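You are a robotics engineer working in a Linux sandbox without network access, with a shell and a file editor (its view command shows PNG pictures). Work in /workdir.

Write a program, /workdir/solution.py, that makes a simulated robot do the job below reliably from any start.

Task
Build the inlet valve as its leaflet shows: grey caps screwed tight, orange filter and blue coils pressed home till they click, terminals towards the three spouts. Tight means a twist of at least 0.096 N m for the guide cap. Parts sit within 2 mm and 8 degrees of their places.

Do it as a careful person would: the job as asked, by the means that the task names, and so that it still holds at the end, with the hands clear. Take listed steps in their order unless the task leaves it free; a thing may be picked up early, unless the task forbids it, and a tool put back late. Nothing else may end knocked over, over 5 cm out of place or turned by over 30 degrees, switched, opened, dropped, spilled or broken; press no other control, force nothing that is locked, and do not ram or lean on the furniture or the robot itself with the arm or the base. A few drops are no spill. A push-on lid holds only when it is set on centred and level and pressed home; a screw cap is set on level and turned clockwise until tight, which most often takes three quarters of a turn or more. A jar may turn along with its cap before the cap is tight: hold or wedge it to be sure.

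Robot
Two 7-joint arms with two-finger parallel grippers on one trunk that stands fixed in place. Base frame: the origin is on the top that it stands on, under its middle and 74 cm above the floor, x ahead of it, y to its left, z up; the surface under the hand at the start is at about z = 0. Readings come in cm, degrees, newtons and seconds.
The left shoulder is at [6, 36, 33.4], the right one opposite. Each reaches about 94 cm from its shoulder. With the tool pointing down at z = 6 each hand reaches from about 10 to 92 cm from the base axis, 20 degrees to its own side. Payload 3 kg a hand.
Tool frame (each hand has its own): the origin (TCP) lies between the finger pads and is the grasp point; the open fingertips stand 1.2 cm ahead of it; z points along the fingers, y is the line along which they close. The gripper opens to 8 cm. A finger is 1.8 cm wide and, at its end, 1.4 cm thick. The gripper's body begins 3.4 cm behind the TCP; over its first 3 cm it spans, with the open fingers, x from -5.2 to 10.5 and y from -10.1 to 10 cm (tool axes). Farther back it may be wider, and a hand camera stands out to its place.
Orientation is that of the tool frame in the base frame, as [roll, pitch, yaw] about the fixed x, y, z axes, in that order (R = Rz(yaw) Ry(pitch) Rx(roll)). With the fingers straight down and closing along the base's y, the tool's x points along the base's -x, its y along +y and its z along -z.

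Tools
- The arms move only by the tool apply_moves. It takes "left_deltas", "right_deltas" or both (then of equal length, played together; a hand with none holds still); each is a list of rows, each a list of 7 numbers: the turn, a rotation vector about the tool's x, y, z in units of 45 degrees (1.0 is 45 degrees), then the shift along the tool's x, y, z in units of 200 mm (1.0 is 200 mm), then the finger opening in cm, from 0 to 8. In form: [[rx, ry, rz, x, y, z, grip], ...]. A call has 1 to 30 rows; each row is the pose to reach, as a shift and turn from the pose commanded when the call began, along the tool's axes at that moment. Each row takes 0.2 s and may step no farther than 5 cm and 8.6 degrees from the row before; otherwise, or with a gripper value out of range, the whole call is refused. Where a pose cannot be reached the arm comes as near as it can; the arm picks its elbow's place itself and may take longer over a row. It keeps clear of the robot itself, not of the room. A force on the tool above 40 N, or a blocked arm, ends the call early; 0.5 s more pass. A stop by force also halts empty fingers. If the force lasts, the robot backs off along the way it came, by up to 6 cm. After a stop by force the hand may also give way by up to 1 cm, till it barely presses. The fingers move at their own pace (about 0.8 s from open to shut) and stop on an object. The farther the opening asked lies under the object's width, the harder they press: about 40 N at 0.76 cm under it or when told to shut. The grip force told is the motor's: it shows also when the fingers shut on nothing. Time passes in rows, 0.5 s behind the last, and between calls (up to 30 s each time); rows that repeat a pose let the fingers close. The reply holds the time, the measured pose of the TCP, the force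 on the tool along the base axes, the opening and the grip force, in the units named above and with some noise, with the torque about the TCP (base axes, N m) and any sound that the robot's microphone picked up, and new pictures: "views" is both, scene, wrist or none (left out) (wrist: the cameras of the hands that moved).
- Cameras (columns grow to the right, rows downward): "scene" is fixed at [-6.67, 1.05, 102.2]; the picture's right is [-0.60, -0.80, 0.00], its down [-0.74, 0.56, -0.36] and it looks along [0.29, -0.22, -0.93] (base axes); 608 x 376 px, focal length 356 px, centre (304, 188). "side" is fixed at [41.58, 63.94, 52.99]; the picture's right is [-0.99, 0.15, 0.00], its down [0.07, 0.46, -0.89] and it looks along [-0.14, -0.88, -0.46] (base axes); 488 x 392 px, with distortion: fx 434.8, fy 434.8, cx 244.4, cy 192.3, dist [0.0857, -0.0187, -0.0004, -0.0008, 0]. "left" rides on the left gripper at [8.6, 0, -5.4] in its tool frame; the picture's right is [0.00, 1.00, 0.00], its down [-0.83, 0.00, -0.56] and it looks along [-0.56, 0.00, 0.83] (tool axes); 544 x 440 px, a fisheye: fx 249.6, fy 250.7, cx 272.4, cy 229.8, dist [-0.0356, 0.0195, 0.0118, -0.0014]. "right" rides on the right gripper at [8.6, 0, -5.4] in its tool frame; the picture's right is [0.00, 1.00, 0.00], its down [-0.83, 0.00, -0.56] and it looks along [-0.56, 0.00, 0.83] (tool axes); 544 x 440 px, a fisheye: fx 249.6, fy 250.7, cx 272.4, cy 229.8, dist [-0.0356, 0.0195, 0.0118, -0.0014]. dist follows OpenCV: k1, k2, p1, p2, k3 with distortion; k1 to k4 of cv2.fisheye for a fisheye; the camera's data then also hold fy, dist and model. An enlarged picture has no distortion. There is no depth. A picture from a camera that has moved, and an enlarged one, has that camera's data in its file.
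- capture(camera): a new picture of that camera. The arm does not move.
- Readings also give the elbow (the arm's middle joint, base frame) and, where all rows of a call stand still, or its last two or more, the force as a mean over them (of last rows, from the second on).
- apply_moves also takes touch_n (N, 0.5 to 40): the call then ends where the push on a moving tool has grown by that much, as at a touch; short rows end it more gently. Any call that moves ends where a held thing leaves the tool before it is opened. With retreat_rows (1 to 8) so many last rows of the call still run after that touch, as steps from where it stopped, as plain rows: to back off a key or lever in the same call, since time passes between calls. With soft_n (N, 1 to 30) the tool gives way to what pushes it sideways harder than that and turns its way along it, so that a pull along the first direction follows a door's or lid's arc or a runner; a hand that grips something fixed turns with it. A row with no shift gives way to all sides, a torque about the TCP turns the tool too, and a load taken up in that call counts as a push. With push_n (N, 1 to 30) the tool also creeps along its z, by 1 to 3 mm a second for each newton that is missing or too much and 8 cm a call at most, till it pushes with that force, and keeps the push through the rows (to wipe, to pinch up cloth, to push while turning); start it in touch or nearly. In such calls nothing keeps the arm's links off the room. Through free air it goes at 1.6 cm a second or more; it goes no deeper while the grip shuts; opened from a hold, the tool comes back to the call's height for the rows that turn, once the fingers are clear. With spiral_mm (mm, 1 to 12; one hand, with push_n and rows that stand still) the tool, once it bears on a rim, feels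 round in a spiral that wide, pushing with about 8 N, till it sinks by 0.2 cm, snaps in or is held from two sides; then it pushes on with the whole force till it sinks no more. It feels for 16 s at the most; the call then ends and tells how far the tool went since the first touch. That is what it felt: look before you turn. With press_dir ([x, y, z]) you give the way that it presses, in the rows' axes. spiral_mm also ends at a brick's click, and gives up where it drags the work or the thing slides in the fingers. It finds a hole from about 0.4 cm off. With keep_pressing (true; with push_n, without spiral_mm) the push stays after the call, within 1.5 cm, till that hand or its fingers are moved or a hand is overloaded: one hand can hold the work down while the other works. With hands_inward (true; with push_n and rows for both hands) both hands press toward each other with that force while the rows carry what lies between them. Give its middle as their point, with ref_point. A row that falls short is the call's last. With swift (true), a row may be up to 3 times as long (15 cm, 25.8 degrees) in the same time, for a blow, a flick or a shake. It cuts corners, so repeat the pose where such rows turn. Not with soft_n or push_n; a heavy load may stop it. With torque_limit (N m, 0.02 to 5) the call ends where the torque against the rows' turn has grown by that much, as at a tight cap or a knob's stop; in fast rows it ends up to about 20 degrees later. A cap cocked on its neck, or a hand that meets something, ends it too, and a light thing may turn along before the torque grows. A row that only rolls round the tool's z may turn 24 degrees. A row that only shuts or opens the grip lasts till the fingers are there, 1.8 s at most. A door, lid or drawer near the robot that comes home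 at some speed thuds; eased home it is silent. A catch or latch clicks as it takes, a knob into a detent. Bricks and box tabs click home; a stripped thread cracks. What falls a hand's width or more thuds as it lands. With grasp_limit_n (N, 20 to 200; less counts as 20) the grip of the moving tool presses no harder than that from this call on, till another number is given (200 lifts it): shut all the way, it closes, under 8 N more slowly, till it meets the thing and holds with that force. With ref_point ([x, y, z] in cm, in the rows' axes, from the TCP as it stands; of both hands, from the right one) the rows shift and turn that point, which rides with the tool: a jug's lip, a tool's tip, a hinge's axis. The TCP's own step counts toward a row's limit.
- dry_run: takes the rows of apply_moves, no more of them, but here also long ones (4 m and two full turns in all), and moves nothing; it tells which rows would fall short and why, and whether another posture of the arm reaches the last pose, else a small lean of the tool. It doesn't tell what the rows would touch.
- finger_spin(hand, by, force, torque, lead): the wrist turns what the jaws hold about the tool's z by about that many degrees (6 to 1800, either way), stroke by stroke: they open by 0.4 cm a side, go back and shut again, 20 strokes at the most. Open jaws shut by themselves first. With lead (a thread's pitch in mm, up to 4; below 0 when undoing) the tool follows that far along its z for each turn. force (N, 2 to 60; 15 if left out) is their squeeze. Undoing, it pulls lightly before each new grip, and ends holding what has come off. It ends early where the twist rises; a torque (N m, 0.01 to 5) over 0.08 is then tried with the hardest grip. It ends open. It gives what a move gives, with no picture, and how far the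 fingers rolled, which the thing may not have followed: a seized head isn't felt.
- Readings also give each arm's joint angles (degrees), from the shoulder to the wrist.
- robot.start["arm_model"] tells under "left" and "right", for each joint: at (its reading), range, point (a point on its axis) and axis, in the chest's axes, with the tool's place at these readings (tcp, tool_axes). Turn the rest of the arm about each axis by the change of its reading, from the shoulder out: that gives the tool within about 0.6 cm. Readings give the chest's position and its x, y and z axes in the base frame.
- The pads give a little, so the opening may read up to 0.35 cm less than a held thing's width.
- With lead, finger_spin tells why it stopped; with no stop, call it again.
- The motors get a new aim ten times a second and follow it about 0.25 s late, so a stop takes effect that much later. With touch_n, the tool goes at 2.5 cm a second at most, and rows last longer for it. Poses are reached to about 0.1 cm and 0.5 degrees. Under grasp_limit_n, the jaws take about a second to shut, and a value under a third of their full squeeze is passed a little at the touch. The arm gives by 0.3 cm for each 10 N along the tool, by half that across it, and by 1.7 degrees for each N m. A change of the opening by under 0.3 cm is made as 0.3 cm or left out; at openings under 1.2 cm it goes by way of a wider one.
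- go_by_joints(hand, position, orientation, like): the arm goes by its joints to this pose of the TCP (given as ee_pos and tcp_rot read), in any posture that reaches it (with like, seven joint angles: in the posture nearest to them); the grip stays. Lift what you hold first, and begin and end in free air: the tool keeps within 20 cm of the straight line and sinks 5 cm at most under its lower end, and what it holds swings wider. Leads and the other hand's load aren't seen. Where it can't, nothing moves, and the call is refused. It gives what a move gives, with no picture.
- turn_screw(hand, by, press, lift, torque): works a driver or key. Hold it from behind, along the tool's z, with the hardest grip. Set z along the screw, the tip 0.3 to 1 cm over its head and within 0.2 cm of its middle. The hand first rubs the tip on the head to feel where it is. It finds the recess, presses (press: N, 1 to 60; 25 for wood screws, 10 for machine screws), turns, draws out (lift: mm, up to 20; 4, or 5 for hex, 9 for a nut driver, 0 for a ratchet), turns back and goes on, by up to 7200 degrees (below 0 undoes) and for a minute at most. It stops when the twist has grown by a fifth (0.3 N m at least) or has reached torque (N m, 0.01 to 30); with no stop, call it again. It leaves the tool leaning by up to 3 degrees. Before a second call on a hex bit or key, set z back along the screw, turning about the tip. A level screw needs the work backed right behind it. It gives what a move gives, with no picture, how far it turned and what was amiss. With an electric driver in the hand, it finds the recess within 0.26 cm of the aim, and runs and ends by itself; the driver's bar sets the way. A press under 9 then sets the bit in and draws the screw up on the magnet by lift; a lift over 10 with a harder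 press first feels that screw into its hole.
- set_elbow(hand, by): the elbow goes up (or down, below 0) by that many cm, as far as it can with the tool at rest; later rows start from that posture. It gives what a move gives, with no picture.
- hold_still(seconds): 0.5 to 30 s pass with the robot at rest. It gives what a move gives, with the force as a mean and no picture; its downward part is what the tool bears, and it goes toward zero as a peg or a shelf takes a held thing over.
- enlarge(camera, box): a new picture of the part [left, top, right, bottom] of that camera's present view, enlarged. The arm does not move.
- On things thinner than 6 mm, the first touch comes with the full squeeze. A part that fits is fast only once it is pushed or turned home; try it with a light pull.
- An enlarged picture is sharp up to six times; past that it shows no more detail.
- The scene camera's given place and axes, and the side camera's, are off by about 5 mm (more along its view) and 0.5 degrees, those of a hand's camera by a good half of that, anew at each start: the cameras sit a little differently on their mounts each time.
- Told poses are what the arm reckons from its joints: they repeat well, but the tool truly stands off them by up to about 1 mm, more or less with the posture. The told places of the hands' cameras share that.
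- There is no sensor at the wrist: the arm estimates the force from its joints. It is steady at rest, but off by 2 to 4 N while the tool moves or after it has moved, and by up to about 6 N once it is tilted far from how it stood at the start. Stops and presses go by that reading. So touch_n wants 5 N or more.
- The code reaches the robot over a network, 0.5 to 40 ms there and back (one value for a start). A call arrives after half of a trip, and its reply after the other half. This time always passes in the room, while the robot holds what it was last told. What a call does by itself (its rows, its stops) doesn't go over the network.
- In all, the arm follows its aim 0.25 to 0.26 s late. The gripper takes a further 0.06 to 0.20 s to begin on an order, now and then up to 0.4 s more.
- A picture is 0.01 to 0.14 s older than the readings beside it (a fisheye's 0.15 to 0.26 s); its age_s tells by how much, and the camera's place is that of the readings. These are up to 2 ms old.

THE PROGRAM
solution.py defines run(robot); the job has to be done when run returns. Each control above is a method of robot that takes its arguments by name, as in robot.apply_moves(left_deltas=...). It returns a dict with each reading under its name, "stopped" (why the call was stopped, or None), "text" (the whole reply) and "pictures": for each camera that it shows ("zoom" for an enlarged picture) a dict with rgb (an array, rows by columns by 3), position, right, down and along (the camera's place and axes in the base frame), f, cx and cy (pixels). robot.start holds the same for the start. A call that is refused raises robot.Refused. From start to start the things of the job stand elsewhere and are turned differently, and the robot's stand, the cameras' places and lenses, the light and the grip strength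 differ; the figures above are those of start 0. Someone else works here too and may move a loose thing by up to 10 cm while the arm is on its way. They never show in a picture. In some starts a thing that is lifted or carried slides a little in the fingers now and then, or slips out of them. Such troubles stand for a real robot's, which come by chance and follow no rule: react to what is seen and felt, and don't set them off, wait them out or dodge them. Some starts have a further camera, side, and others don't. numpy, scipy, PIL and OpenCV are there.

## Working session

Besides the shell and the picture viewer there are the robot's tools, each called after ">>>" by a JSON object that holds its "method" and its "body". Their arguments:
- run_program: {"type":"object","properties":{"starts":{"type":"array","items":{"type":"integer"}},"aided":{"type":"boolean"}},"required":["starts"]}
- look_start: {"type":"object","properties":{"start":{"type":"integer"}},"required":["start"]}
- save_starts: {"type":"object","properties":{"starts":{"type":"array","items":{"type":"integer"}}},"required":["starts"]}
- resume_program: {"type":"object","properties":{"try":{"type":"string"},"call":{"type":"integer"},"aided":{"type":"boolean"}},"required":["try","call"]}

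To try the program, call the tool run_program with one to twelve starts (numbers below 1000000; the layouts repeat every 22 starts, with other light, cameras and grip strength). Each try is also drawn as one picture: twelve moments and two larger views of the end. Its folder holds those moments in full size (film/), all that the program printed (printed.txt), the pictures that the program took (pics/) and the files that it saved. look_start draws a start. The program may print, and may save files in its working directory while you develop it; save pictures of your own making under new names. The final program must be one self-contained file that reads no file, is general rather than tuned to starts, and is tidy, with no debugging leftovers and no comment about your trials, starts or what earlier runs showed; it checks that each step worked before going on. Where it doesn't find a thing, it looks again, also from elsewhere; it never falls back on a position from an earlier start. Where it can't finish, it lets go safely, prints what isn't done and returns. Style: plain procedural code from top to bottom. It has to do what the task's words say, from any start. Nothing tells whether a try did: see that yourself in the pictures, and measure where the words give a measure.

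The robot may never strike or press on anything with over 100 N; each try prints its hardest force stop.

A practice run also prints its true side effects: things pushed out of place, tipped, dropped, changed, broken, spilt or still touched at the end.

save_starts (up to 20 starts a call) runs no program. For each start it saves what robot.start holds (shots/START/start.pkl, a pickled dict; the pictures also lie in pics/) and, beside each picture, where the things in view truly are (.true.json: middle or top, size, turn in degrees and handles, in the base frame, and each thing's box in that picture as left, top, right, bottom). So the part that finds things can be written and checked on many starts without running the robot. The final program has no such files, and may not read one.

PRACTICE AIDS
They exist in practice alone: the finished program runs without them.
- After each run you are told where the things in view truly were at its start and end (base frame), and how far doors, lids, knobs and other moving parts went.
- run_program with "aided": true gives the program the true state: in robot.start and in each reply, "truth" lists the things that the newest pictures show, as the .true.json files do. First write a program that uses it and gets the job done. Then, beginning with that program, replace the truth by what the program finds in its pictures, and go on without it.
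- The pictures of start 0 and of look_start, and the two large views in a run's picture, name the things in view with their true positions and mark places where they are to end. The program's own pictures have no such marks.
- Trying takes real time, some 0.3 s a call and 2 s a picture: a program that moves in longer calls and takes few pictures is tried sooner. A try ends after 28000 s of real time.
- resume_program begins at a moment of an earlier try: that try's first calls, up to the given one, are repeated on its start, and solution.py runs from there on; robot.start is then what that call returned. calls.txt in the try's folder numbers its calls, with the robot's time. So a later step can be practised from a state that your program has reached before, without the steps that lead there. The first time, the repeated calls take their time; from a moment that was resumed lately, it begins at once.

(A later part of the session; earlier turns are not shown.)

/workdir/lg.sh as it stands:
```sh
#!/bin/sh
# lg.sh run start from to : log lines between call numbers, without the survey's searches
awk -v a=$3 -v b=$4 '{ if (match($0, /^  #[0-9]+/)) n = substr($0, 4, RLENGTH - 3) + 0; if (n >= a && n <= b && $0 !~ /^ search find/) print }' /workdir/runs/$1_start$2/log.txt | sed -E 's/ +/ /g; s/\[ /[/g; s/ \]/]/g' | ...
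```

```bash
cd /workdir && cat src/e_survey.py src/f_plan.py
```

```text
# ---------------------------------------------------------------- taking stock of the bench

COUNTS = {"valve": 1, "rack": 1, "coil": 3, "filter": 1, "cap": 3, "diaphragm": 3, "plunger": 3}
CLUES = {"valve": LIGHT, "rack": WOOD, "coil": BLUE, "filter": ORANGE, "cap": GREY, "diaphragm": GREY, "plunger": PLAIN}
RACK_HOLES = ((-4.2, 0, 0.3), (0, 0, 0.3), (4.2, 0, 0.3))
GOOD_MATCH = 0.6
ON_BENCH = (0.5, 0.5, 0.01, 0.1, 0.1, 8)
POSTS = ((34, 10), (29, -14), (34, -38), (29, -62))
OTHER_POSTS = ((24, -50), (40, -26), (24, -2), (38, 22))
OUTLOOKS = ((54, -48, 0), (54, -18, 0), (54, 12, 0), (34, 30, 90))  # x, y and yaw of a tool that looks back aslant


def all_of(kind):
    return [thing for thing in things if thing["kind"] == kind]


def forget(thing):
    things[:] = [known for known in things if known is not thing]


def map_grid(step, height=0.0):
    xs, ys = (np.arange(0, count, step) for count in MAP_CELLS[:2])
    return MAP_CORNER + np.stack(np.meshgrid(xs, ys, [height], indexing="ij"), -1)[:, :, 0]


def likely_places(view, kind):
    """The places where a picture shows a blob of the thing's colour and size with some bench around it."""
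    grid, size = map_grid(0.4, HALVES[kind].min()), RADII[kind] / 0.4
    places = pixels(view, grid)
    clue, top = (sample(colour_map(view, colour), places) for colour in (CLUES[kind], BENCH))
    blob = cv2.GaussianBlur(clue, (0, 0), size / 4) - cv2.GaussianBlur(clue, (0, 0), size)
    peaks = (blob == ndimage.maximum_filter(blob, int(size) + 1)) & (blob > 0.2)
    return grid[peaks & (cv2.GaussianBlur(top, (0, 0), 1.3 * size) > 0.15)]


def find(kind, views):
    """Adds the best matches in these pictures to the things known, as many as are missing."""
    if len(all_of(kind)) >= COUNTS[kind]:
        return
    matches = [(*search(view, kind, place, 0.5 * RADII[kind] + 0.3), view)
               for view in views for place in likely_places(view, kind)
               if not any(norm(middle(thing) - place) < HALVES[thing["kind"]].min() + 0.6 for thing in things
                          if thing["kind"] != "valve")]
    for score, frame, view in sorted(matches, key=lambda match: -match[0]):
        thing = dict(kind=kind, pose=frame, floor=0.0)
        if score > GOOD_MATCH and len(all_of(kind)) < COUNTS[kind] and not any(
                norm(middle(thing) - middle(known)) < 1.5 for known in things):
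            fit([view], thing, ON_BENCH, widths=(0.3, 0.2, 0.1))
            things.append(thing)


def clear_map():
    """Begins the map anew: whatever has not been seen is taken to be in the way."""
    bench["heights"] = np.where(distances(SHAPES["stand"], map_grid(1)).min(-1) < 6, 0, TALLEST)
    bench["bare"] = np.zeros(MAP_CELLS[:2], bool)


def draw_map(views):
    """Carves the room above the bench by the rays that reach it, and sets the walls where the bench ends."""
    grid, heights = map_grid(1), bench["heights"]
    for view in views:
        bare = cv2.morphologyEx((colour_map(view, BENCH) > 0.7).astype(np.uint8), cv2.MORPH_OPEN, np.ones((3, 3)))
        _, labels, stats, _ = cv2.connectedComponentsWithStats(bare, connectivity=4)
        bare = bare * (stats[:, cv2.CC_STAT_AREA] > 600)[labels]
        bench["bare"] |= sample(cv2.erode(bare, np.ones((3, 3))), pixels(view, grid)) > 0
        for thing in things:
            hull = cv2.convexHull(pixels(view, carry(thing["pose"], HULLS[thing["kind"]])).round().astype(np.int32))
            cv2.fillConvexPoly(bare, hull, 1)
            cv2.polylines(bare, [hull], True, 1, 9)
        passed = cv2.erode(cv2.dilate(bare, np.ones((5, 5))), np.ones((9, 9)))
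        for height in range(TALLEST):
            heights[(sample(passed, pixels(view, grid + height * Z)) > 0) & (heights > height)] = height
    bench["distance"] = ndimage.distance_transform_edt(heights[..., None] <= np.arange(MAP_CELLS[2])) - 0.5
    arms = np.vstack([balls_at(hand, posture)[0] for hand in HANDS for posture in (joints_of(hand), PARKED)])
    bench["side wall"] = grid[0, bench["bare"].sum(0) > 10, 1].min(initial=arms[:, 1].min() - 5)
    bench["far wall"] = grid[bench["bare"].sum(1) > 10, 0, 0].max(initial=arms[:, 0].max() + 8)


def attempted(step, *arguments):
    """The result of a step, which is tried again after a trouble; None if it keeps failing."""
    for _ in range(3):
        try:
            return step(*arguments)
        except Trouble as trouble:
            print(trouble)
    return None


def look_from(frames):
    """Takes a hand to one of these poses, the earlier the better, and maps what it sees; None if it can't."""
    post = cheapest([dict(cost=number // 2, hand=hand, way=[frame])
                     for hand in usable or HANDS for number, frame in enumerate(frames)],
                    lambda act: add_way(act, [(0, act["way"])]))
    if post is None:
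        return None
    travel(post["hand"], post["posture"])
    bench["views"].append(wide_view(post["hand"]))
    draw_map(bench["views"][-1:])
    return post["hand"]


def scan(posts):
    """Looks straight down at the bench from over these places, and returns the enlarged pictures."""
    attitudes = [pointing_down(yaw, -CAMERA_SLANT) for yaw in (0, 180, 90, 270)]
    views = []
    for x, y in posts:
        if y > bench["side wall"] - 6:
            y = max(y, bench["side wall"] + 17)
            hand = attempted(look_from, [pose((x, y, 42) - carry(attitude, CAMERA)) @ attitude for attitude in attitudes])
            if hand:
                views += [close_view(hand, np.array([x + ahead, y, 0.0]), 16) for ahead in (-12, 12)]
    return views


def calibrate(hand):
    """Finds how a camera sits on its hand by turning the wrist over the valve, or else over the rack."""
    options = [dict(cost=(HOVER - height) / 4 + 6 * (thing["kind"] == "rack"), hand=hand, thing=thing,
                    way=[pose(thing["pose"][:3, 3] + height * Z) @ pointing_down(yaw) @ pose(-back * X) for back in (0, 7, 0)])
               for thing in all_of("valve") + all_of("rack") for height in HOVERS for yaw in range(0, 360, 30)]
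    post = cheapest(options, lambda act: add_way(act, [(0, act["way"])]))
    if post is None:
        return False
    thing, views = post["thing"], []
    rolls = sorted((-165, -45, 75), key=lambda roll: -abs(roll - post["posture"][6]))
    for roll in rolls:
        travel(hand, np.append(post["posture"][:6], roll))
        if hand not in bench_tint:
            wide_view(hand)
        views.append(close_view(hand, middle(thing), 8.5))
    travel(hand, post["posture"])
    move(hand, post["way"][1])
    views.append(close_view(hand, middle(thing), 8.5))
    return fit(views, thing, (0.7, 0.7, 0.02, 0.1, 0.1, 2), widths=(0.7, 0.5, 0.3, 0.2, 0.12, 0.07, 0.04, 0.03),
               camera_leeways=(0.3,) * 6) > 0.4


def take_stock():
    """Finds the valve, the rack and the parts, maps what else is there, and calibrates the cameras."""
    bench["views"], views = [], []
    clear_map()
    draw_map([])
    for posts in (POSTS, OTHER_POSTS):
        if not (all_of("valve") and all_of("rack")):
            views += scan(posts)
            find("valve", bench["views"])
            find("rack", bench["views"])
    if not (all_of("valve") and all_of("rack")):
        raise Trouble("the valve or the plungers' rack is not to be seen")
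    draw_map(bench["views"])
    for x, y, yaw in OUTLOOKS:
        y = max(y, bench["side wall"] + 15)
        attempted(look_from, [pose((x - back, y, 40)) @ pointing_down(yaw) for back in (0, 2, 4, 6, 8)])
    usable.extend([hand for hand in sorted(HANDS, key=change_cost) if attempted(calibrate, hand)])
    rack = all_of("rack")[0]
    fit([min(views, key=lambda view: norm(pixels(view, middle(rack)) - view["rgb"].shape[0] / 2))], rack, ON_BENCH,
        widths=(0.5, 0.3, 0.2, 0.1))
    things.extend(dict(kind="plunger", pose=rack["pose"] @ pose(hole), floor=hole[2]) for hole in RACK_HOLES)
    for kind in COUNTS:
        find(kind, views)
    clear_map()
    draw_map(bench["views"])


def look_for(kind):
    """Looks for the parts of a kind that are missing: around where one was last, then all over the bench."""
    for posts in ([bench.pop("last seen", middle(all_of("valve")[0]))[:2]], POSTS, OTHER_POSTS):
        if len(all_of(kind)) < COUNTS[kind]:
            views = scan(posts)
            for missing in COUNTS:
                find(missing, views)
            draw_map(bench["views"])
    if len(all_of(kind)) < COUNTS[kind]:
        raise Trouble(f"a {kind} is nowhere to be seen")


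# ---------------------------------------------------------------- where the parts belong

# For each kind, in the leaflet's order: the height of its foot when it is home, how far above that it begins
# to enter and how far above it it comes to rest, the push in N that snaps it in, and how it may be turned.
ANY_YAW = range(0, 360, 15)
FITS = {"filter": dict(foot=3.1, entry=1.4, rest=0.7, push=20, yaws=(90, 270)),
        "diaphragm": dict(foot=3.15, entry=0.45, rest=0, push=0, yaws=ANY_YAW),
        "plunger": dict(foot=3.6, entry=0.85, rest=0, push=0, yaws=ANY_YAW),
        "cap": dict(foot=2.9, entry=2.7, rest=0.3, push=0, yaws=ANY_YAW),
        "coil": dict(foot=4.7, entry=2.85, rest=0.5, push=30, yaws=(180,))}
PLACES = [("filter", INLET, 0.0)] + [(kind, 0.0, y) for kind in list(FITS)[1:] for y in sorted(SEATS, key=abs)]


def home_of(place, yaw=None):
    kind, x, y = place
    yaw = FITS[kind]["yaws"][0] if yaw is None else yaw
    return all_of("valve")[0]["pose"] @ pose((x, y, FITS[kind]["foot"])) @ turn(Z, yaw)


def part_at(place):
    return next((thing for thing in things if thing.get("place") == place), None)


def loose(kind):
    return [thing for thing in all_of(kind) if "place" not in thing]


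def next_place():
    return next((place for place in PLACES if not part_at(place)), None)


def when_due(kind, planner, *arguments):
    """Makes a plan with the valve as it will stand when the turn of a kind of part has come."""
    count, due = len(things), list(FITS)[:list(FITS).index(kind) + 1]
    if kind != next_place()[0]:
        things.extend([dict(kind=place[0], pose=home_of(place)) for place in PLACES if place[0] in due and not part_at(place)])
    plan = planner(*arguments)
    del things[count:]
    return plan


# ---------------------------------------------------------------- choosing how to take a part and where to put it

# A hold: its place on the part, the line along which the fingers close (None for any), the width between
# them, how far it lies ahead of the TCP, how far it extends to the sides, how far askew the fingers may
# come, and a handicap. With a handicap under 1 the part can be fitted. The cap's last hold pinches the
# edge of its skirt as it lies.
HOLDS = {"filter": [((0, 0, 2.45), Y, 0.4, 0.5, 0.5, 0, 0), ((0, 0, 2.45), X, 1.5, 0.5, 0, 0, 0.9),
                    ((0, 0, 1.4), None, 2.4, 0.5, 0, 0, 1)],
         "diaphragm": [((0, 0, 1.0), None, 1.2, 0.9, 0, 0, 0), ((0, 0, 0.15), None, 2.4, 0.6, 0, 0, 2)],
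         "plunger": [((0, 0, 2.1), None, 0.7, 0.5, 0.5, 45, 0)],
         "cap": [((0, 0, 3.25), None, 1.15, 0.5, 0.8, 45, 0), ((0, 0, 0.6), None, 3.58, 0.6, 0.3, 0, 2),
                 ((-1.5, 0, 0.6), Z, 1.2, 0.9, 0.5, 30, 2)],
         "coil": [((0, 0, 1.9), Y, 3.24, 0.6, 0.8, 15, 0), ((0.25, 0, 2.2), X, 3.3, 0.97, 0.8, 15, 3)]}
STEADY_TILT = {"filter": 22, "diaphragm": 45, "plunger": 8, "cap": 47, "coil": 25}  # from which it rights itself
LYING_TILT = {"filter": 79, "diaphragm": 121, "plunger": 90, "cap": 110.5, "coil": 90}
LYING_COST = 10  # of a part that has to be taken once more to stand it up
PICK_LEANS = (0, 10, -10, 20, -20, 30, -30, -40, -50)
STRETCHED = list(product((0, 10, 15, 20, 25, 30, 35, -20, -40, -50),
                         ((0, 0), (1, 0), (-1, 0), (1, 0.65), (-1, -0.65)), ((0, 0), (1, 0), (-1, 0), (0, 20), (0, -20))))
FLAT = ("filter", "coil")
PUT_LEANS = range(-65, 40, 5)
STROKE = 90  # by how much the wrist turns a cap at a time
RELEASE = 0.6  # by how much the fingers open to let go
fitting_costs = {}  # for each place and hold, what it costs the building hand to get there


def lowest_point(frame, opening):
    return (hand_model(round(opening, 1))[1] @ frame[2, :3]).min() + frame[2, 3]


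def turn_onto(first, second):
    """The least turn that takes one direction to another."""
    return turn(unit(np.cross(first, second)), angle_between(first, second))


def line_of(part, hold, yaw):
    """The line across a hold along which fingers close that have their camera about towards yaw."""
    across, axes, wanted = HOLDS[part["kind"]][hold][1], part["pose"][:3, :3], pointing_down(yaw)[:3, 1]
    if across is None and abs(axes[2, 2]) > 0.9:
        return wanted
    line = unit(np.cross(axes[:, 2], Z)) if across is None else axes @ across
    return line if dot(line, wanted) > 0 else -line


def grasp_of(part, hold, yaw, skew=0, lean=0, edge=(0, 0), side=(0, 0)):
    """How the fingers would close on one of a part's holds, clear of the bench; None if they can't.

    Fingers that come askew or rolled turn the part into line as they close. With an edge they take the hold
    near its end and with the edge of the pads. With a side they open wide and draw it in, or come rolled.
    """
    spot, _, width, depth, extent, _, handicap = HOLDS[part["kind"]][hold]
    line = line_of(part, hold, yaw)
    ahead = unit(np.cross(Z, line))
    centre = pose(carry(part["pose"], spot) + edge[0] * extent * ahead * (part["kind"] in FLAT or tilt_of(part) > 45))
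    goal = centre @ pointing_down(heading(ahead) + skew, lean) @ turn(X, side[1]) @ pose((edge[1], 0, -depth))
    span = width + angle_between(line, goal[:3, 1]) / 22
    aside = side[0] * (6.9 - span) / 2
    back = max(0, 0.2 - lowest_point(goal, span + 1)) / -goal[2, 2]
    if depth + back > 1.15 or abs(line[2]) > 0.4:
        return None
    gripped = centre @ turn_onto(line, goal[:3, 1]) @ inv(centre) @ part["pose"]
    return dict(part=part, kind=part["kind"], hold=hold, manner=(yaw, skew, lean, edge, side), width=width,
                goal=goal @ pose((0, aside, -back)), inside=inv(goal @ pose(-back * Z)) @ gripped,
                span=span + 2 * abs(aside), fits=handicap < 1 and lean == skew == 0 and tilt_of(part) < 15,
                cost=handicap + abs(lean) / 20 + span - width + abs(skew) / 12 + norm(edge) * 2 + abs(aside) + abs(side[1]) / 8)


def grasps(part, stretched=False):
    """The ways to take a part; the stretched ones are for a part in a corner."""
    for hold, (_, across, _, _, _, most_skew, _) in enumerate(HOLDS[part["kind"]]):
        yaw = heading(np.cross(Z, line_of(part, hold, 0)))
        skews = range(-40, 41, 10) if stretched else range(-most_skew, most_skew + 1, 15)
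        turns = product((yaw, yaw + 180), skews)
        if across is None and abs(part["pose"][2, 2]) > 0.9:
            turns = product(range(0, 360, 10 if stretched else 15), [0])
        for (yaw, skew), manner in product(turns, STRETCHED if stretched else [(lean,) for lean in PICK_LEANS]):
            grasp = grasp_of(part, hold, yaw, skew, *manner)
            if grasp and hand_gap(grasp["goal"], grasp["span"] + 0.6, []) > 0.1:
                yield grasp


def add_room(act):
    """Chooses how wide to open for a grasp, and tells the cost of a tight way in."""
    kind, goal, others = act["kind"], act["goal"], [thing for thing in things if thing is not act["part"]]
    gripped = dict(kind=kind, pose=goal @ act["inside"])
    if gap_between(*hand_model(round(act["width"] + 0.3, 1)), goal, gripped) < 0.05 or (act["span"] > act["width"] + 0.2 and any(
            gap_between(SHAPES[kind], HULLS[kind], gripped["pose"], thing) < 0 for thing in others)):
        return np.inf
    least = np.inf
    for slack in (0.8, 0.5, 0.3):
        opening = min(8.0, act["span"] + 2 * slack)
        gap = min(hand_gap(goal, opening, others), gap_between(*hand_model(round(opening, 1)), goal, act["part"]) + 0.05)
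        cost = 8 * max(0, 0.6 - min(gap, slack)) if gap > 0.1 else np.inf
        if cost < least:
            least, act["opening"] = cost, opening
        if gap > slack - 0.3 or gap < -0.6:
            break
    return least


def plan_fitting(hand, grip, place, obstacles):
    """The act that takes a part, held so, to its place."""
    def add_gap(act):
        gap = hand_gap(act["goal"], grip["width"] + RELEASE, obstacles)
        return 2 * max(0, 0.5 - gap) if gap > 0.05 else np.inf

    homes = [home_of(place, yaw) for yaw in FITS[place[0]]["yaws"]]
    return cheapest([dict(cost=0, hand=hand, home=home, goal=home @ inv(grip["inside"]), target=home[:3, 3],
                          after=[home @ turn(Z, -STROKE) @ inv(grip["inside"])] * (place[0] == "cap"))
                     for home in homes], add_gap, add_sighting)


def plan_direct(parts, place):
    """The best grasp of one of these parts with which the building hand can fit it at once."""
    def add_fitting(act):
        key = place, act["hold"], len(FITS[act["kind"]]["yaws"]) == 1 and act["inside"][0, 0] > 0
        if key not in fitting_costs:
            fitting = plan_fitting(act["hand"], act, place, all_of("valve"))
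            fitting_costs[key] = fitting["cost"] / 2 if fitting else np.inf
        return fitting_costs[key]

    return cheapest([dict(grasp, hand=usable[0]) for part in parts for grasp in grasps(part) if grasp["fits"]],
                    add_fitting, add_room, add_descent)


def put_downs(grip):
    """The best ways to stand a part up that is held so, or else to lay it down: cost and tool pose."""
    kind, choices = grip["kind"], []
    for lean in PUT_LEANS:
        frame = resting(kind, pose(axes=(pointing_down(0, lean) @ grip["inside"])[:3, :3]), (0, 0))
        tilt, goal = angle_between(frame[:3, 2], Z), frame @ inv(grip["inside"])
        if lowest_point(goal, grip["width"]) > 0.15:
            lying = LYING_COST + abs(tilt - LYING_TILT[kind]) / 10
            choices.append((abs(lean) / 40 + (tilt / 10 if tilt <= STEADY_TILT[kind] else lying), goal))
    return sorted(choices, key=lambda choice: choice[0])[:4]


def plan_fetch(parts, standing=False, stretched=False):
    """The best grasp, by either hand, with which to set one of these parts out anew, standing if that is asked."""
    def add_put_down(act):
        cost = min((cost for cost, _ in put_downs(act)), default=np.inf)
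        return cost if cost < LYING_COST else np.inf if standing else cost + LYING_COST * act["part"].get("moves", 0)

    return cheapest([dict(grasp, hand=hand, fits=False, cost=grasp["cost"] + (hand != usable[0]))
                     for part in parts for grasp in grasps(part, stretched) for hand in usable],
                    add_put_down, add_room, add_descent)


def free_spots():
    """Places on the bare bench, each with its cost, the roomiest near the valve first."""
    grid = map_grid(2)
    room = np.minimum(ndimage.distance_transform_edt(bench["bare"])[::2, ::2] + 4, free_space(grid + 4 * Z))
    for solids, frame in [(SHAPES["stand"], np.eye(4))] + [(SHAPES[thing["kind"]], thing["pose"]) for thing in things]:
        room = np.minimum(room, distances(solids, carry(inv(frame), grid + 0.5 * Z)).min(-1))
    cost = np.maximum(0, 10 - room) ** 2 / 10 + norm(grid - middle(all_of("valve")[0]), axis=-1) / 15
    cost[(room < 3.5) | ~ndimage.binary_erosion(bench["bare"], iterations=2)[::2, ::2]] = np.inf
    while np.isfinite(cost.min()):
        best = np.unravel_index(cost.argmin(), cost.shape)
        yield cost[best], tuple(grid[best])
        cost[norm(grid - grid[best], axis=-1) < 3] = np.inf


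@lru_cache(maxsize=None)
def ease_at(hand, spot):
    """What it costs a hand to come straight down to a spot of the bench."""
    act = cheapest([dict(cost=0, hand=hand, goal=pose(spot + 2 * Z) @ pointing_down(yaw)) for yaw in range(0, 360, 90)],
                   add_descent)
    return act["cost"] if act else np.inf


def settled(kind, frame):
    """The part as it will rest when it is let go in this pose and tips about its lowest point."""
    axis, hull = frame[:3, 2], carry(frame, HULLS[kind])
    pivot = pose(hull[hull[:, 2] < hull[:, 2].min() + 0.05].mean(0))
    attitude = turn_onto(axis, Z) @ pose(axes=frame[:3, :3])
    if angle_between(axis, Z) > STEADY_TILT[kind]:
        attitude = turn(Z, heading(axis)) @ turn(Y, LYING_TILT[kind])
    tipped = pivot @ turn_onto(axis, attitude[:3, 2]) @ inv(pivot) @ frame
    return dict(kind=kind, pose=resting(kind, attitude, carry(tipped, MIDDLES[kind])), floor=0.0)


def plan_put_down():
    """The act that sets the held part down where it can be taken well for its next step."""
    hand, kind, known = held["hand"], held["kind"], {}
    place = next(place for place in PLACES if place[0] == kind and not part_at(place))

    def add_ease(act):
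        return min(ease_at(usable[0], act["spot"]), 20) / 2 + min(ease_at(hand, act["spot"]), 12) / 2

    def add_gap(act):
        gap = hand_gap(act["goal"], min(8, held["width"] + 2), things)
        return 2 * max(0, 1.5 - gap) if gap > 0.1 else np.inf

    def add_prospect(act):
        part = settled(kind, act["goal"] @ held["inside"])
        upright = tilt_of(part) < 1
        key = act["spot"], upright, not (upright and FITS[kind]["yaws"] is ANY_YAW) and act["yaw"]
        if key not in known:
            known[key] = when_due(kind, plan_direct, [part], place) if upright else when_due(kind, plan_fetch, [part], True)
        return known[key]["cost"] / 3 if known[key] else np.inf

    leans = put_downs(held)
    acts = [dict(cost=cost + more, hand=hand, goal=pose(spot) @ turn(Z, yaw) @ goal, spot=spot, yaw=yaw)
            for cost, spot in islice(free_spots(), 80) for more, goal in leans for yaw in range(0, 360, 30)]
    return cheapest(acts, add_ease, add_gap, add_descent, add_prospect) or cheapest(acts, add_gap, add_descent)


def choose_builder():
    """Puts first the hand that gets at all of the valve most easily."""
    def hardest(hand):
        acts = [cheapest([dict(cost=0, hand=hand, target=home_of(place)[:3, 3],
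                               goal=pose(home_of(place)[:3, 3] + 2.5 * Z) @ pointing_down(yaw))
                          for yaw in range(0, 360, 90)], add_sighting) for place in PLACES[:4]]
        return max(act["cost"] if act else np.inf for act in acts)

    costs = {hand: hardest(hand) for hand in usable}
    if not np.isfinite(list(costs.values())).any():
        raise Trouble("neither hand can work at the valve")
    usable.sort(key=costs.get)
```

```bash
cd /workdir && ./lg.sh 035 6 130 181 230 | cut -c1-230 | head -40; ./lg.sh 035 3 306 435 200 | grep -v -E "^ #[0-9]+ [0-9]+s (go|ap)" | head -70; grep -E "\"(valve plunger)\"" -A0 runs/035_start3/*.txt | head -3
```

```text
 #130 224s ap r n3 [31.1 -38.55 12.02] q[106 -14 -102 153 150 -27 -45] F[-0.4, -2.6, -0.2] op 0.57 20.0
 #131 227s ap r n6 {'touch_n': 8} [31.07 -38.64 6.74] q[132 -19 -125 156 131 -20 -22] F[-0.8, -3.3, 1.6] op 0.0 28.9 stopped in row 6 (right hand): the held thing left the tool
!! the right hand was stopped in row 6 (right hand): the held thing left the tool; the commanded pose is now the measured one
 #133 231s ap r n6 {'touch_n': 15} [31.04 -38.6 11.98] q[104 -14 -101 154 148 -27 -43] F[-0.5, 0.7, -1.4] op 0.0 28.3
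STEP #133
 #134 233s go r dq 2 [45.14 -17.05 15.22] q[122 14 -94 153 91 30 -52] F[-2.3, -1.5, 1.1] op 0.0 28.3
 #135 235s go r dq 2 [21.47 -18.44 13.9] q[142 36 -89 153 31 83 -60] F[1.1, -0.1, 2.0] op 0.0 29.0
 #136 237s go r dq 2 [35.16 -38.7 32.73] q[110 44 -122 139 19 102 -34] F[0.5, -1.8, 1.6] op 0.0 28.4
 #141 246s go r dq 0 [38.04 9.96 32.72] q[105 52 -86 92 62 118 18] F[0.8, -1.2, 1.1] op 0.0 29.2
 #146 249s go r dq 2 [33.05 -14.04 32.76] q[137 37 -118 132 35 106 1] F[1.0, -0.4, 3.0] op 0.0 28.1
 #151 253s go r dq 2 [38.11 -37.88 32.72] q[119 29 -127 135 12 98 -21] F[0.2, -1.0, 1.0] op 0.0 28.4
 #156 256s go r dq 3 [33.03 -56.93 32.71] q[91 30 -126 137 2 88 -44] F[0.9, 0.9, 2.5] op 0.0 28.9
 #161 289s go r dq 3 [28.07 -50.02 32.7] q[102 47 -131 148 9 94 -49] F[1.8, -1.0, 2.3] op 0.0 28.4
 #166 292s go r dq 2 [44.1 -26.02 32.64] q[99 43 -102 120 31 108 -21] F[-0.7, -0.8, 2.1] op 0.0 28.8
 #171 297s go r dq 2 [28.11 -2.03 32.68] q[145 35 -110 127 45 103 17] F[1.1, -0.4, 2.5] op 0.0 28.4
 #176 300s go r dq 1 [35.84 0.71 21.86] q[113 25 -60 118 4 79 -36] F[1.1, -1.0, -0.3] op 0.0 28.9
 #177 303s go r dq 1 [33.97 22. 32.66] q[77 12 -6 108 -39 54 -87] F[-1.0, -1.3, -0.7] op 0.0 28.8
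 fit[23] find diaphragm share 0.45 at [68.01 8.06 0.83] tilt 121.0 moved [-0.02 0.37 -0.] [-0. -0.01 2.85] 
TAKE diaphragm right at [12.66 -18.95 0.65] hold 0 0 ((0, 0), (0, 0)) lean -0 fits True cost 15.5 open 2.8 way 2 h6 #181 real 1203
 fit[56] find plunger share 0.68 at [50.89 -43.55 0.32] tilt 90.0 moved [-0.03 -0.03 -0.] [-0. 0. 3.22] 
TAKE coil right at [44.45 -38.64 1.4] hold 0 0 ((0, 0), (0, 0)) lean -0 fits False cost 1.5 open 4.8 way 2 h14 #314 real 1370
 search look_at coil 0.90 [44.47 -38.55 1.4] off 0.09 tilt 0
 fit[57] look_at coil share 0.85 at [44.45 -38.6 1.4] tilt 0.0 moved [-0.02 -0.06 0.] [-0. -0.01 -4.06] TRUE [44.5, -38.7, 1.4] tilt 0 yaw 76.0
 fit[58] look_at_held coil share 0.84 at [44.5 -38.49 12.95] tilt 0.2 moved [-0.03 0.07 -0.04] [0.13 -0.11 0.31] TRUE [44.5, -38.6, 12.9] tilt 0 yaw 76.0
STEP #327
PUT coil at [43. -16. 0.] lean -0 tilt 0 cost 3.2 goal z 2.51 #327
 fit[59] look_at_held coil share 0.83 at [43.03 -15.91 3.43] tilt 0.1 moved [-0.07 0.08 -0.] [0.21 -0.18 0.38] TRUE [43.0, -16.0, 3.4] tilt 0 yaw 90.0
STEP #337
TAKE coil right at [43.99 -52.24 1.4] hold 0 -15 ((0, 0), (0, 0)) lean -30 fits False cost 8.8 open 5.5 way 2 h14 #337 real 1428
 search look_at coil 0.93 [44.02 -52.16 1.4] off 0.09 tilt 0
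 fit[60] look_at coil share 0.93 at [44.02 -52.17 1.4] tilt 0.0 moved [-0. -0.02 0.] [0. -0.01 3.23] TRUE [44.0, -52.3, 1.4] tilt 0 yaw -7.0
 fit[61] look_at_held coil share 0.87 at [43.8 -51.95 13.] tilt 0.3 moved [0.13 -0.02 -0.01] [0.9 0.2 -1.61] TRUE [43.8, -52.0, 13.0] tilt 0 yaw -19.0
STEP #351
PUT coil at [43. -6. 0.] lean -30 tilt 0 cost 5.2 goal z 2.46 #351
 fit[62] look_at_held coil share 0.75 at [42.94 -5.76 3.47] tilt 0.4 moved [0.12 0.07 0.03] [1.13 0.22 -1.35] TRUE [42.9, -5.8, 3.5] tilt 0 yaw 33.0
STEP #363
!! there is no way to take a plunger
STEP #364
 fit[63] find plunger share 0.63 at [52.5 -25.42 0.32] tilt 90.0 moved [-0.02 0. -0.] [0. -0. -3.47] 
TAKE cap left at [43.34 -27.8 1.31] hold 0 -15 ((0, 0), (0, 0)) lean 10 fits False cost 10.1 open 3.4 way 2 h14 #369 real 1532
 search look_at cap 0.74 [43.34 -27.8 1.31] off 0.00 tilt 110
 fit[64] look_at cap share 0.64 at [43.38 -27.84 1.38] tilt 111.7 moved [0.03 -0.04 0.07] [-1.25 -0.31 4.27] TRUE [43.4, -27.9, 1.3] tilt 111 yaw 124.0
 fit[65] look_at_held cap share 0.65 at [43.22 -27.87 13.83] tilt 108.4 moved [-0.01 0.02 -0.03] [0. 3.21 -0.01] TRUE [43.2, -27.9, 13.8] tilt 110 yaw 152.0
STEP #388
PUT cap at [15. -8. 0.] lean -65 tilt 34 cost 10.5 goal z 3.91 #388
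 fit[66] look_at_held cap share 0.60 at [14.96 -7.89 4.98] tilt 33.3 moved [0.1 -0. 0.11] [-0.01 0.33 0.04] TRUE [14.9, -7.9, 5.0] tilt 35 yaw -81.0
STEP #399
!! there is no way to take a plunger
STEP #400
 fit[67] find plunger share 0.61 at [52.03 -30.13 0.32] tilt 90.0 moved [-0. -0.03 -0.] [0. -0. -3.11] 
!! there is no way to take a plunger
STEP #408
 fit[68] find plunger share 0.60 at [52.03 -30.14 0.32] tilt 90.0 moved [-0.01 -0.02 -0.] [0. -0. -2.98] 
!! there is no way to take a plunger
STEP #414
 fit[69] find plunger share 0.57 at [52.2 -28.2 0.32] tilt 90.0 moved [-0. 0. -0.] [-0. 0. 3.32] 
!! there is no way to take a plunger
STEP #418
 fit[70] find plunger share 0.63 at [52.33 -26.66 0.32] tilt 90.0 moved [-0.02 0. -0.] [0. -0. -3.36] 
!! there is no way to take a plunger
STEP #422
 fit[71] find plunger share 0.63 at [52.33 -26.66 0.32] tilt 90.0 moved [-0.02 0. -0.] [0. -0. -3.33] 
!! there is no way to take a plunger
STEP #426
 fit[72] find plunger share 0.61 at [52.03 -30.14 0.32] tilt 90.0 moved [-0. -0.04 -0.] [0. -0. -2.97] 
!! there is no way to take a plunger
STEP #430
 fit[73] find plunger share 0.63 at [52.34 -26.58 0.32] tilt 90.0 moved [-0.01 0. -0.] [0. -0. -3.19] 
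!! there is no way to take a plunger
!! Not fitted: plunger, cap, cap, cap, coil, coil, coil
END 744s real 1725 cpu 271 rss 244 {'command': 3, 'draw_map': 19, 'route': 2, 'search': 111, 'fit': 30, 'take_stock': 81, 'plan_fetch': 61, 'plan_fitting': 8, 'plan_direct': 16, 'plan_put_down': 20}
```

```bash
cd /workdir && cat src/d_vision.py; cat dev/fl.py
```

```text
# ---------------------------------------------------------------- colours and edges

def tints(view):
    """For each pixel its brightness, how green and how warm it is, all as logarithms."""
    red, green, blue = np.moveaxis(np.log(cv2.GaussianBlur(view["rgb"].astype(np.float32), (0, 0), 1.2) + 4), -1, 0)
    return green, green - (red + blue) / 2, (red - blue) / 2


def learn_bench_tint(view):
    """Takes the green of the bench from a wide view, with the grey gripper at its lower edge for comparison."""
    bright, green, warm = tints(view)
    rows, columns = bright.shape
    gripper = np.s_[rows - 25:rows - 5, columns // 2 - 50:columns // 2 + 50]
    chosen = (green > np.median(green[gripper]) + 0.05) & (np.abs(warm - np.median(warm[gripper])) < 0.2) & (bright > 3.4)
    bench_tint[view["hand"]] = np.median(green[chosen]), np.median(warm[chosen])


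def above(values, limit, softness):
    return 0.5 + 0.5 * np.tanh((values - limit) / softness)


def colour_map(view, colour):
    """How much each pixel looks like a colour; PLAIN is anything but the bench."""
    if "colours" not in view:
        bright, green, warm = tints(view)
        warm = warm - bench_tint[view["hand"]][1]
        green = green - bench_tint[view["hand"]][0] - 0.1 * warm
        blue, reddish = above(-warm, 0.17, 0.05), above(warm, 0.26, 0.04)
        pale = (1 - blue) * (1 - reddish)
        top = pale * above(-np.abs(green - 0.02), -0.07, 0.02) * above(bright, 3.0, 0.2)
        share = cv2.blur(top, (91, 91)) + 1e-3
        bright = bright - (cv2.blur(top * bright, (91, 91)) + 1e-3 * np.median(bright)) / share
        orange = reddish * above(-green, 0.14, 0.05)
        light = above(bright, 0.4, 0.15)
        maps = [1 - top, (pale - top) * (1 - light), (1 - top) * above(-bright, 0.35, 0.2),
                (pale - top) * above(bright, 0.15, 0.15), orange, blue, reddish - orange, top]
        view["colours"] = [(255 * layer).astype(np.uint8) for layer in maps]
    return view["colours"][colour] / np.float32(255)


def slopes(view, scale, blur):
    """The picture's gradients across and down, for brightness and tint."""
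    small = cv2.resize(view["rgb"].astype(np.float32), None, fx=scale, fy=scale, interpolation=cv2.INTER_AREA)
    logs = np.log(cv2.GaussianBlur(small, (0, 0), blur) + 12)
    mean = logs.mean(-1, keepdims=True)
    mixed = mean + 2.5 * (logs - mean)
    return cv2.Sobel(mixed, -1, 1, 0, scale=1 / 8), cv2.Sobel(mixed, -1, 0, 1, scale=1 / 8)


def edge_maps(view, scale):
    """How plainly an edge passes near each pixel, for eight directions."""
    across, down = slopes(view, scale, 0.6)
    xx, xy, yy = dot(across, across), dot(across, down), dot(down, down)
    total = xx + yy + 2 * np.median(xx + yy) + 0.04 ** 2
    maps = [np.maximum((xx - yy) * np.cos(a) + 2 * xy * np.sin(a), 0) / total for a in np.arange(8) * np.pi / 4]
    return np.stack([cv2.GaussianBlur(layer.astype(np.float32) ** 2, (0, 0), 0.7) for layer in maps])


# ---------------------------------------------------------------- what a thing looks like

def hidden(points, eye, solids):
    """Which points the solids hide from the eye."""
    ways, gone = unit(eye - points), np.full(len(points), 0.04)
    covered, open_rays = np.zeros(len(points), bool), np.arange(len(points))
    for least_step in np.linspace(0.04, 0.35, 36):
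        if not len(open_rays):
            break
        gaps = distances(solids, points[open_rays] + gone[open_rays, None] * ways[open_rays]).min(-1)
        covered[open_rays] = gaps < -0.012
        gone[open_rays] += np.maximum(gaps, least_step)
        open_rays = open_rays[(gaps >= -0.012) & (gone[open_rays] < 12)]
    return covered


def outline(kind, eye, spacing):
    """The points and directions of the edges that are seen of a thing from a place in its own frame."""
    solids = SHAPES[kind][SHAPES[kind][:, 8] != ROUGH]
    rows = [edges_of(solids, spacing)]
    for x, y, hx, hy, radius, _, foot, top, _ in solids:
        away = np.hypot(eye[0] - x, eye[1] - y)
        if 0 < radius < away:
            for a in np.arctan2(eye[1] - y, eye[0] - x) + np.array([-1, 1]) * np.arccos(radius / away):
                c, s = np.cos(a), np.sin(a)
                rows.append([(x + radius * c + hx * np.sign(c), y + radius * s + hy * np.sign(s), z, 0, 0, 1)
                             for z in spread(foot, top, spacing)])
    rows = np.vstack(rows)
    rows = rows[np.abs(dot(rows[:, 3:], unit(eye - rows[:, :3]))) < 0.93]
    rows = rows[~hidden(rows[:, :3], eye, SHAPES[kind])]
    return rows[:, :3], rows[:, 3:]


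@lru_cache(maxsize=1000)
def template(kind, eye):
    """A thing as seen from a place: its outline, and points of its faces and around it with their colours."""
    eye, size = np.array(eye), RADII[kind]
    toward = unit(MIDDLES[kind] - eye)
    side = unit(np.cross(toward, (0.3, 0.5, 0.81)))
    grid = np.linspace(-1.3 * size, 1.3 * size, 22)
    plane = (MIDDLES[kind] + grid[:, None, None] * side + grid[:, None] * np.cross(toward, side)).reshape(-1, 3)
    ways = unit(plane - eye)
    points, nearest = plane - 1.3 * size * ways, np.full(len(plane), np.inf)
    for _ in range(20):
        gaps = distances(SHAPES[kind], points)
        nearest = np.minimum(nearest, gaps.min(1))
        points = points + ways * np.clip(gaps.min(1), 0, size)[:, None]
    face, ring = nearest < 0.03, (nearest > 0.08 * size) & (nearest < 0.3 * size)
    colours = np.concatenate([SHAPES[kind][gaps.argmin(1)[face], 8] % ROUGH, np.full(ring.sum(), BENCH)])
    weights = np.concatenate([np.full(face.sum(), 0.35 / face.sum()), np.full(ring.sum(), 0.25 / ring.sum())])
    return *outline(kind, eye, 0.12 * np.sqrt(size) + 0.02 * size), np.vstack([points[face], plane[ring]]), colours, weights


def attitudes_of(*rests):
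    """For each tilt about y, roll about the thing's axis, range of yaw and handicap: the attitudes."""
    return [(turn(Z, yaw) @ turn(Y, tilt) @ turn(Z, roll), handicap)
            for tilt, roll, yaws, handicap in rests for yaw in range(0, yaws, 10)]


RESTS = {"filter": attitudes_of((0, 0, 180, 0), (79, 90, 360, 0.05), (79, 0, 360, 0.05), (109, 0, 360, 0.05),
                                (127, 90, 360, 0.05)),
         "diaphragm": attitudes_of((0, 0, 1, 0), (121, 0, 360, 0.05), (180, 0, 1, 0.05)),
         "plunger": attitudes_of((0, 0, 1, 0.05), (90, 0, 360, 0.05)),
         "cap": attitudes_of((0, 0, 1, 0), (110.5, 0, 360, 0), (95, 0, 360, 0.02)),
         "coil": attitudes_of((0, 0, 360, 0), (90, 90, 360, 0.05), (90, -90, 360, 0.05), (90, 180, 360, 0.05)),
         "rack": [(turn(Z, yaw), 0) for yaw in range(-90, 90, 5)],
         "valve": [(turn(Z, yaw), 0) for yaw in range(0, 360, 4)]}


def normals_of(view, points, ways):
    """Where edge points show in a picture, and the directions across the edge there."""
    places = pixels(view, points)
    along = unit(pixels(view, points + 0.01 * ways) - places)
    return places, np.column_stack([along[:, 1], -along[:, 0]])


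def search(view, kind, place, radius, floor=0.0):
    """The score and pose of the best match for a thing that rests within a radius of a place, at a floor's height."""
    eye = camera_of(view)[:3, 3]
    place = np.array([place[0], place[1], floor + HALVES[kind].min()])
    rate = (pixels(view, place + np.array([X, Y])) - pixels(view, place)).T
    zoom = np.sqrt(abs(np.linalg.det(rate)))
    scale = min(1.0, round(16 / np.sqrt(RADII[kind]) / zoom, 1) or 0.1)
    half = int(radius * zoom * scale) + 1
    colours = [cv2.resize(colour_map(view, colour), None, fx=scale, fy=scale, interpolation=cv2.INTER_AREA)
               for colour in range(ROUGH)]
    padded = np.pad(np.vstack([colours, edge_maps(view, scale)]), [(0, 0)] + [(2 * half + 1, 2 * half + 1)] * 2)
    windows = np.lib.stride_tricks.sliding_window_view(padded, (2 * half + 1, 2 * half + 1), axis=(1, 2))
    best = -1.0, None
    for attitude, handicap in RESTS[kind]:
        frame = resting(kind, attitude, place, floor)
        towards = unit(carry(inv(frame), eye) - MIDDLES[kind])
        seen_from = MIDDLES[kind] + unit(np.round(towards * min(7, 14 / RADII[kind]))) * 2 ** (round(2 * np.log2(norm(eye - place))) / 2)
        points, ways, faces, colours, weights = template(kind, tuple(seen_from))
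        places, normals = normals_of(view, carry(frame, points), ways @ frame[:3, :3].T)
        layers = np.concatenate([8 + np.round(np.arctan2(normals[:, 1], normals[:, 0]) * 8 / np.pi) % 8,
                                 np.where((colours == BENCH) & (floor > 0), PLAIN, colours)])
        places = (np.vstack([places, pixels(view, carry(frame, faces))]) + 0.5) * scale + half + 1
        u, v = np.clip(places, 0, np.array(windows.shape[2:0:-1]) - 1).astype(int).T
        weights = np.concatenate([np.full(len(points), 0.6 / len(points)), weights]).astype(np.float32)
        scores = np.tensordot(weights, windows[layers.astype(int), v, u], 1) - handicap
        if scores.max() > best[0]:
            shift = (np.array(np.unravel_index(scores.argmax(), scores.shape))[::-1] - half) / scale
            best = scores.max(), pose((*np.linalg.solve(rate, shift), 0)) @ frame
    return best


# ---------------------------------------------------------------- fitting a thing to its edges

def edge_offsets(view, places, normals, width):
    """How far along each normal the likeliest edge lies, and how much it is trusted."""
    offsets = np.linspace(-2.5, 2.5, 41) * width
    along = np.column_stack([-normals[:, 1], normals[:, 0]])
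    probes = places[:, None] + offsets[:, None] * normals[:, None]
    found = sum(sample(view["slopes"], probes + step * along[:, None]) for step in (-2, 0, 2)) / 3
    across, down = found[..., :3], found[..., 3:]
    strength = norm(across * normals[:, None, :1] + down * normals[:, None, 1:], axis=-1)
    aslant = norm(across * along[:, None, :1] + down * along[:, None, 1:], axis=-1)
    before, here, after = strength[:, :-2], strength[:, 1:-1], strength[:, 2:]
    plain = (here > before) & (here >= after) & (here > 2 * aslant[:, 1:-1]) & (here > view["grain"])
    appeal = plain * np.sqrt(here) * np.exp(-0.5 * (offsets[1:-1] / width) ** 2)
    chosen = np.arange(len(places)), appeal.argmax(1)
    peak = 0.5 * (before - after)[chosen] / np.minimum((before - 2 * here + after)[chosen], -1e-9)
    trust = plain[chosen] * np.minimum(1, here[chosen] / (5 * view["grain"]))
    return offsets[1:-1][chosen[1]] + np.clip(peak, -1, 1) * width / 8, trust


def seen_edges(view, thing):
    """The edges of a thing that a picture shows, with the gripper and the things around it in the way."""
    eye, kind = camera_of(view)[:3, 3], thing["kind"]
    points, ways = outline(kind, carry(inv(thing["pose"]), eye), 0.07 * np.sqrt(RADII[kind]))
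    placed = carry(thing["pose"], points)
    places = pixels(view, placed)
    shown = ((places > 3) & (places < np.array(view["rgb"].shape[1::-1]) - 4)).all(1)
    covers = [(hand_solids(view["opening"])[:7], view["tool"])] + [
        (SHAPES[near["kind"]], near["pose"]) for near in things
        if near is not thing and norm(middle(near) - middle(thing)) < RADII[kind] + RADII[near["kind"]] + 2]
    for solids, frame in covers:
        shown[shown] = ~hidden(carry(inv(frame), placed[shown]), carry(inv(frame), eye), solids)
    return points[shown], ways[shown]


def small_change(values):
    return pose(values[:3]) @ turn(values[3:], 1)


def fit(views, thing, leeways, widths=(0.2, 0.12, 0.07, 0.04, 0.03), axes=np.eye(3), camera_leeways=(0,) * 6):
    """Moves a thing's pose onto its edges in the pictures and tells what share of them is then met.

    The leeways are how far it is likely to be off in shift and turn along the given axes. With camera
    leeways the mount of the camera is fitted too.
    """
    hand, pivot = views[0]["hand"], pose(middle(thing), axes)
    local, first_mount = inv(pivot) @ thing["pose"], mount[hand]
    sizes = np.array([*leeways, *camera_leeways], float)
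    steps = 0.01 * np.diag(sizes)[sizes > 0]
    values = np.zeros(len(sizes))
    views = [dict(view, slopes=np.dstack(slopes(view, 1, 1.2))) for view in views]
    views = [dict(view, grain=2 * np.median(norm(view["slopes"], axis=-1)) + 0.004) for view in views]

    def placed(trial):
        return pivot @ small_change(trial[:6]) @ local, first_mount @ small_change(trial[6:])

    for number, width in enumerate(widths):
        if number % 3 == 0:
            edges = [seen_edges(view, thing) for view in views]
        for _ in range(3):
            trials = [placed(values + step) for step in steps]
            rates, misses, trusts = [], [], []
            for view, (points, ways) in zip(views, edges):
                zoom = view["f"] / norm(pivot[:3, 3] - view["told"][:3, 3])
                band = max(width * zoom, 1.2)
                places, normals = normals_of(view, carry(thing["pose"], points), ways @ thing["pose"][:3, :3].T)
                offsets, trust = edge_offsets(view, places, normals, band)
                rates.append(np.transpose([dot(pixels(view, carry(frame, points), view["told"] @ lens) - places, normals)
                                           for frame, lens in trials]) / (0.01 * band))
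                misses.append(offsets / band)
                trusts.append(trust)
            rates, misses, trusts = map(np.concatenate, (rates, misses, trusts))
            weighted = rates.T * 0.3 * trusts / (1 + (misses / 0.7) ** 2)
            values = values + 100 * steps.T @ np.linalg.solve(weighted @ rates + np.eye(len(steps)),
                                                              weighted @ misses - values[sizes > 0] / sizes[sizes > 0])
            thing["pose"], mount[hand] = placed(values)
    return np.sum((trusts > 0) & (np.abs(misses) < 1.3)) / (len(misses) + 5)


def best_fit(view, thing, shifts, leeways, **options):
    """The share and the pose of the best of the fits that begin with the thing shifted so; the first is favoured."""
    first, results = thing["pose"], []
    for shift in shifts:
        thing["pose"] = pose(shift) @ first
        results.append((fit([view], thing, leeways, **options), thing["pose"]))
    thing["pose"] = first
    return max(results, key=lambda result: result[0] - 0.1 * norm(result[1][:3, 3] - first[:3, 3]))
"""load fits of a run; S = namespace of the source"""
import pickle, glob, json, sys, os, numpy as np, cv2
from PIL import Image
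S = {}
exec(compile(''.join(open(f).read() for f in sorted(glob.glob('/workdir/src/*.py'))), 'src', 'exec'), S)
np.set_printoptions(precision=2, suppress=True, linewidth=200)
def load(run, start):
    d = f'/workdir/runs/{run}_start{start}/'
    recs = pickle.load(open(d + 'fits.pkl', 'rb'))
    metas = {f: json.load(open(f)) for f in sorted(glob.glob(d + 'pics/*.json')) if 'true' not in f}
    def pic(v):
        best = min(metas, key=lambda f: np.abs(np.array(metas[f]['position']) - v['position']).sum() + np.abs(np.array(metas[f]['along']) - v['along']).sum() * 10 + abs(metas[f]['f'] - v['f']) / 100 + abs(metas[f]['cx'] - v['cx']) / 100+ abs(metas[f]['cy'] - v['cy']) / 100)
        return dict(v, rgb=np.array(Image.open(best[:-5] + '.png').convert('RGB')), file=best)
    def get(i):
        r = dict(recs[i]); r['views'] = [pic(v) for v in r['views']]
        S['things'][:] = [dict(t) for t in r['things']]; S['mount'].update(r['mount']); S['bench_tint'].update(r['tint'])
        return r
    return recs, get
def draw(view, thing, colour=(0, 255, 0), img=None, scale=1):
    img = cv2.resize(view['rgb'], None, fx=scale, fy=scale) if img is None else img
    pts, _ = S['seen_edges'](view, thing)
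    for u, v in S['pixels'](view, S['carry'](thing['pose'], pts)) * scale: cv2.circle(img, (int(round(u)), int(round(v))), 1, colour, -1)
    return img
def sheet(imgs, name, cols=4, size=400):
    imgs = [cv2.resize(i, (size, size), interpolation=cv2.INTER_AREA) for i in imgs]
    while len(imgs) % cols: imgs.append(imgs[0] * 0)
    Image.fromarray(np.vstack([np.hstack(imgs[i:i + cols]) for i in range(0, len(imgs), cols)])).save('/workdir/v/' + name + '.png')
```

```bash
cd /workdir && grep -H -E "held thing left" runs/0[2-3]*_start*/log.txt | grep "#" | sed -E 's/ +/ /g; s/runs.//; s/.log.txt//' | cut -c1-230; echo; for r in 031 033 035; do for f in runs/${r}_start*/log.txt; do echo -n "$f:$(grep -c '^TAKE' $f) " | sed 's/runs.//; s/.log.txt//'; done; echo; done
```

```text
028_start0: #414 819s ap l n3 [37.12 -2.83 14.01] q[-18 28 67 136 -42 41 66] F[-0.2, -0.2, -0.2] op 0.0 31.5 stopped in row 3 (left hand): the held thing left the tool
035_start3: #268 440s go l dq 19 [ 26.73 -13.56 14.15] q[ -3 46 73 126 -58 55 -189] F[0.1, 1.1, -0.8] op 0.0 25.2 heard: thud stopped (left hand): the held thing left the tool
035_start6: #131 227s ap r n6 {'touch_n': 8} [ 31.07 -38.64 6.74] q[ 132 -19 -125 156 131 -20 -22] F[-0.8, -3.3, 1.6] op 0.0 28.9 stopped in row 6 (right hand): the held thing left the tool
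035_start7: #746 1398s ap r n4 [ 44.58 -60.32 4.89] q[ 90 -33 -131 140 -57 30 -23] F[2.2, 1.6, -0.6] op 0.0 0.1 stopped in row 1 (right hand): the held thing left the tool
035_start7: #878 1583s go r dq 10 [ 32.96 -62.77 14.87] q[ 58 2 -98 148 -13 50 30] F[1.0, 1.2, 0.5] op 0.0 29.0 heard: thud stopped (right hand): the held thing left the tool

031_start0:0 
033_start0:11 033_start1:11 033_start10:11 033_start13:12 033_start16:12 033_start17:11 033_start2:29 033_start3:11 033_start5:11 033_start6:23 033_start7:4 033_start9:0 
035_start0:8 035_start1:21 035_start10:22 035_start13:29 035_start16:23 035_start17:20 035_start2:22 035_start3:11 035_start5:31 035_start6:7 035_start7:30 035_start9:22 
```

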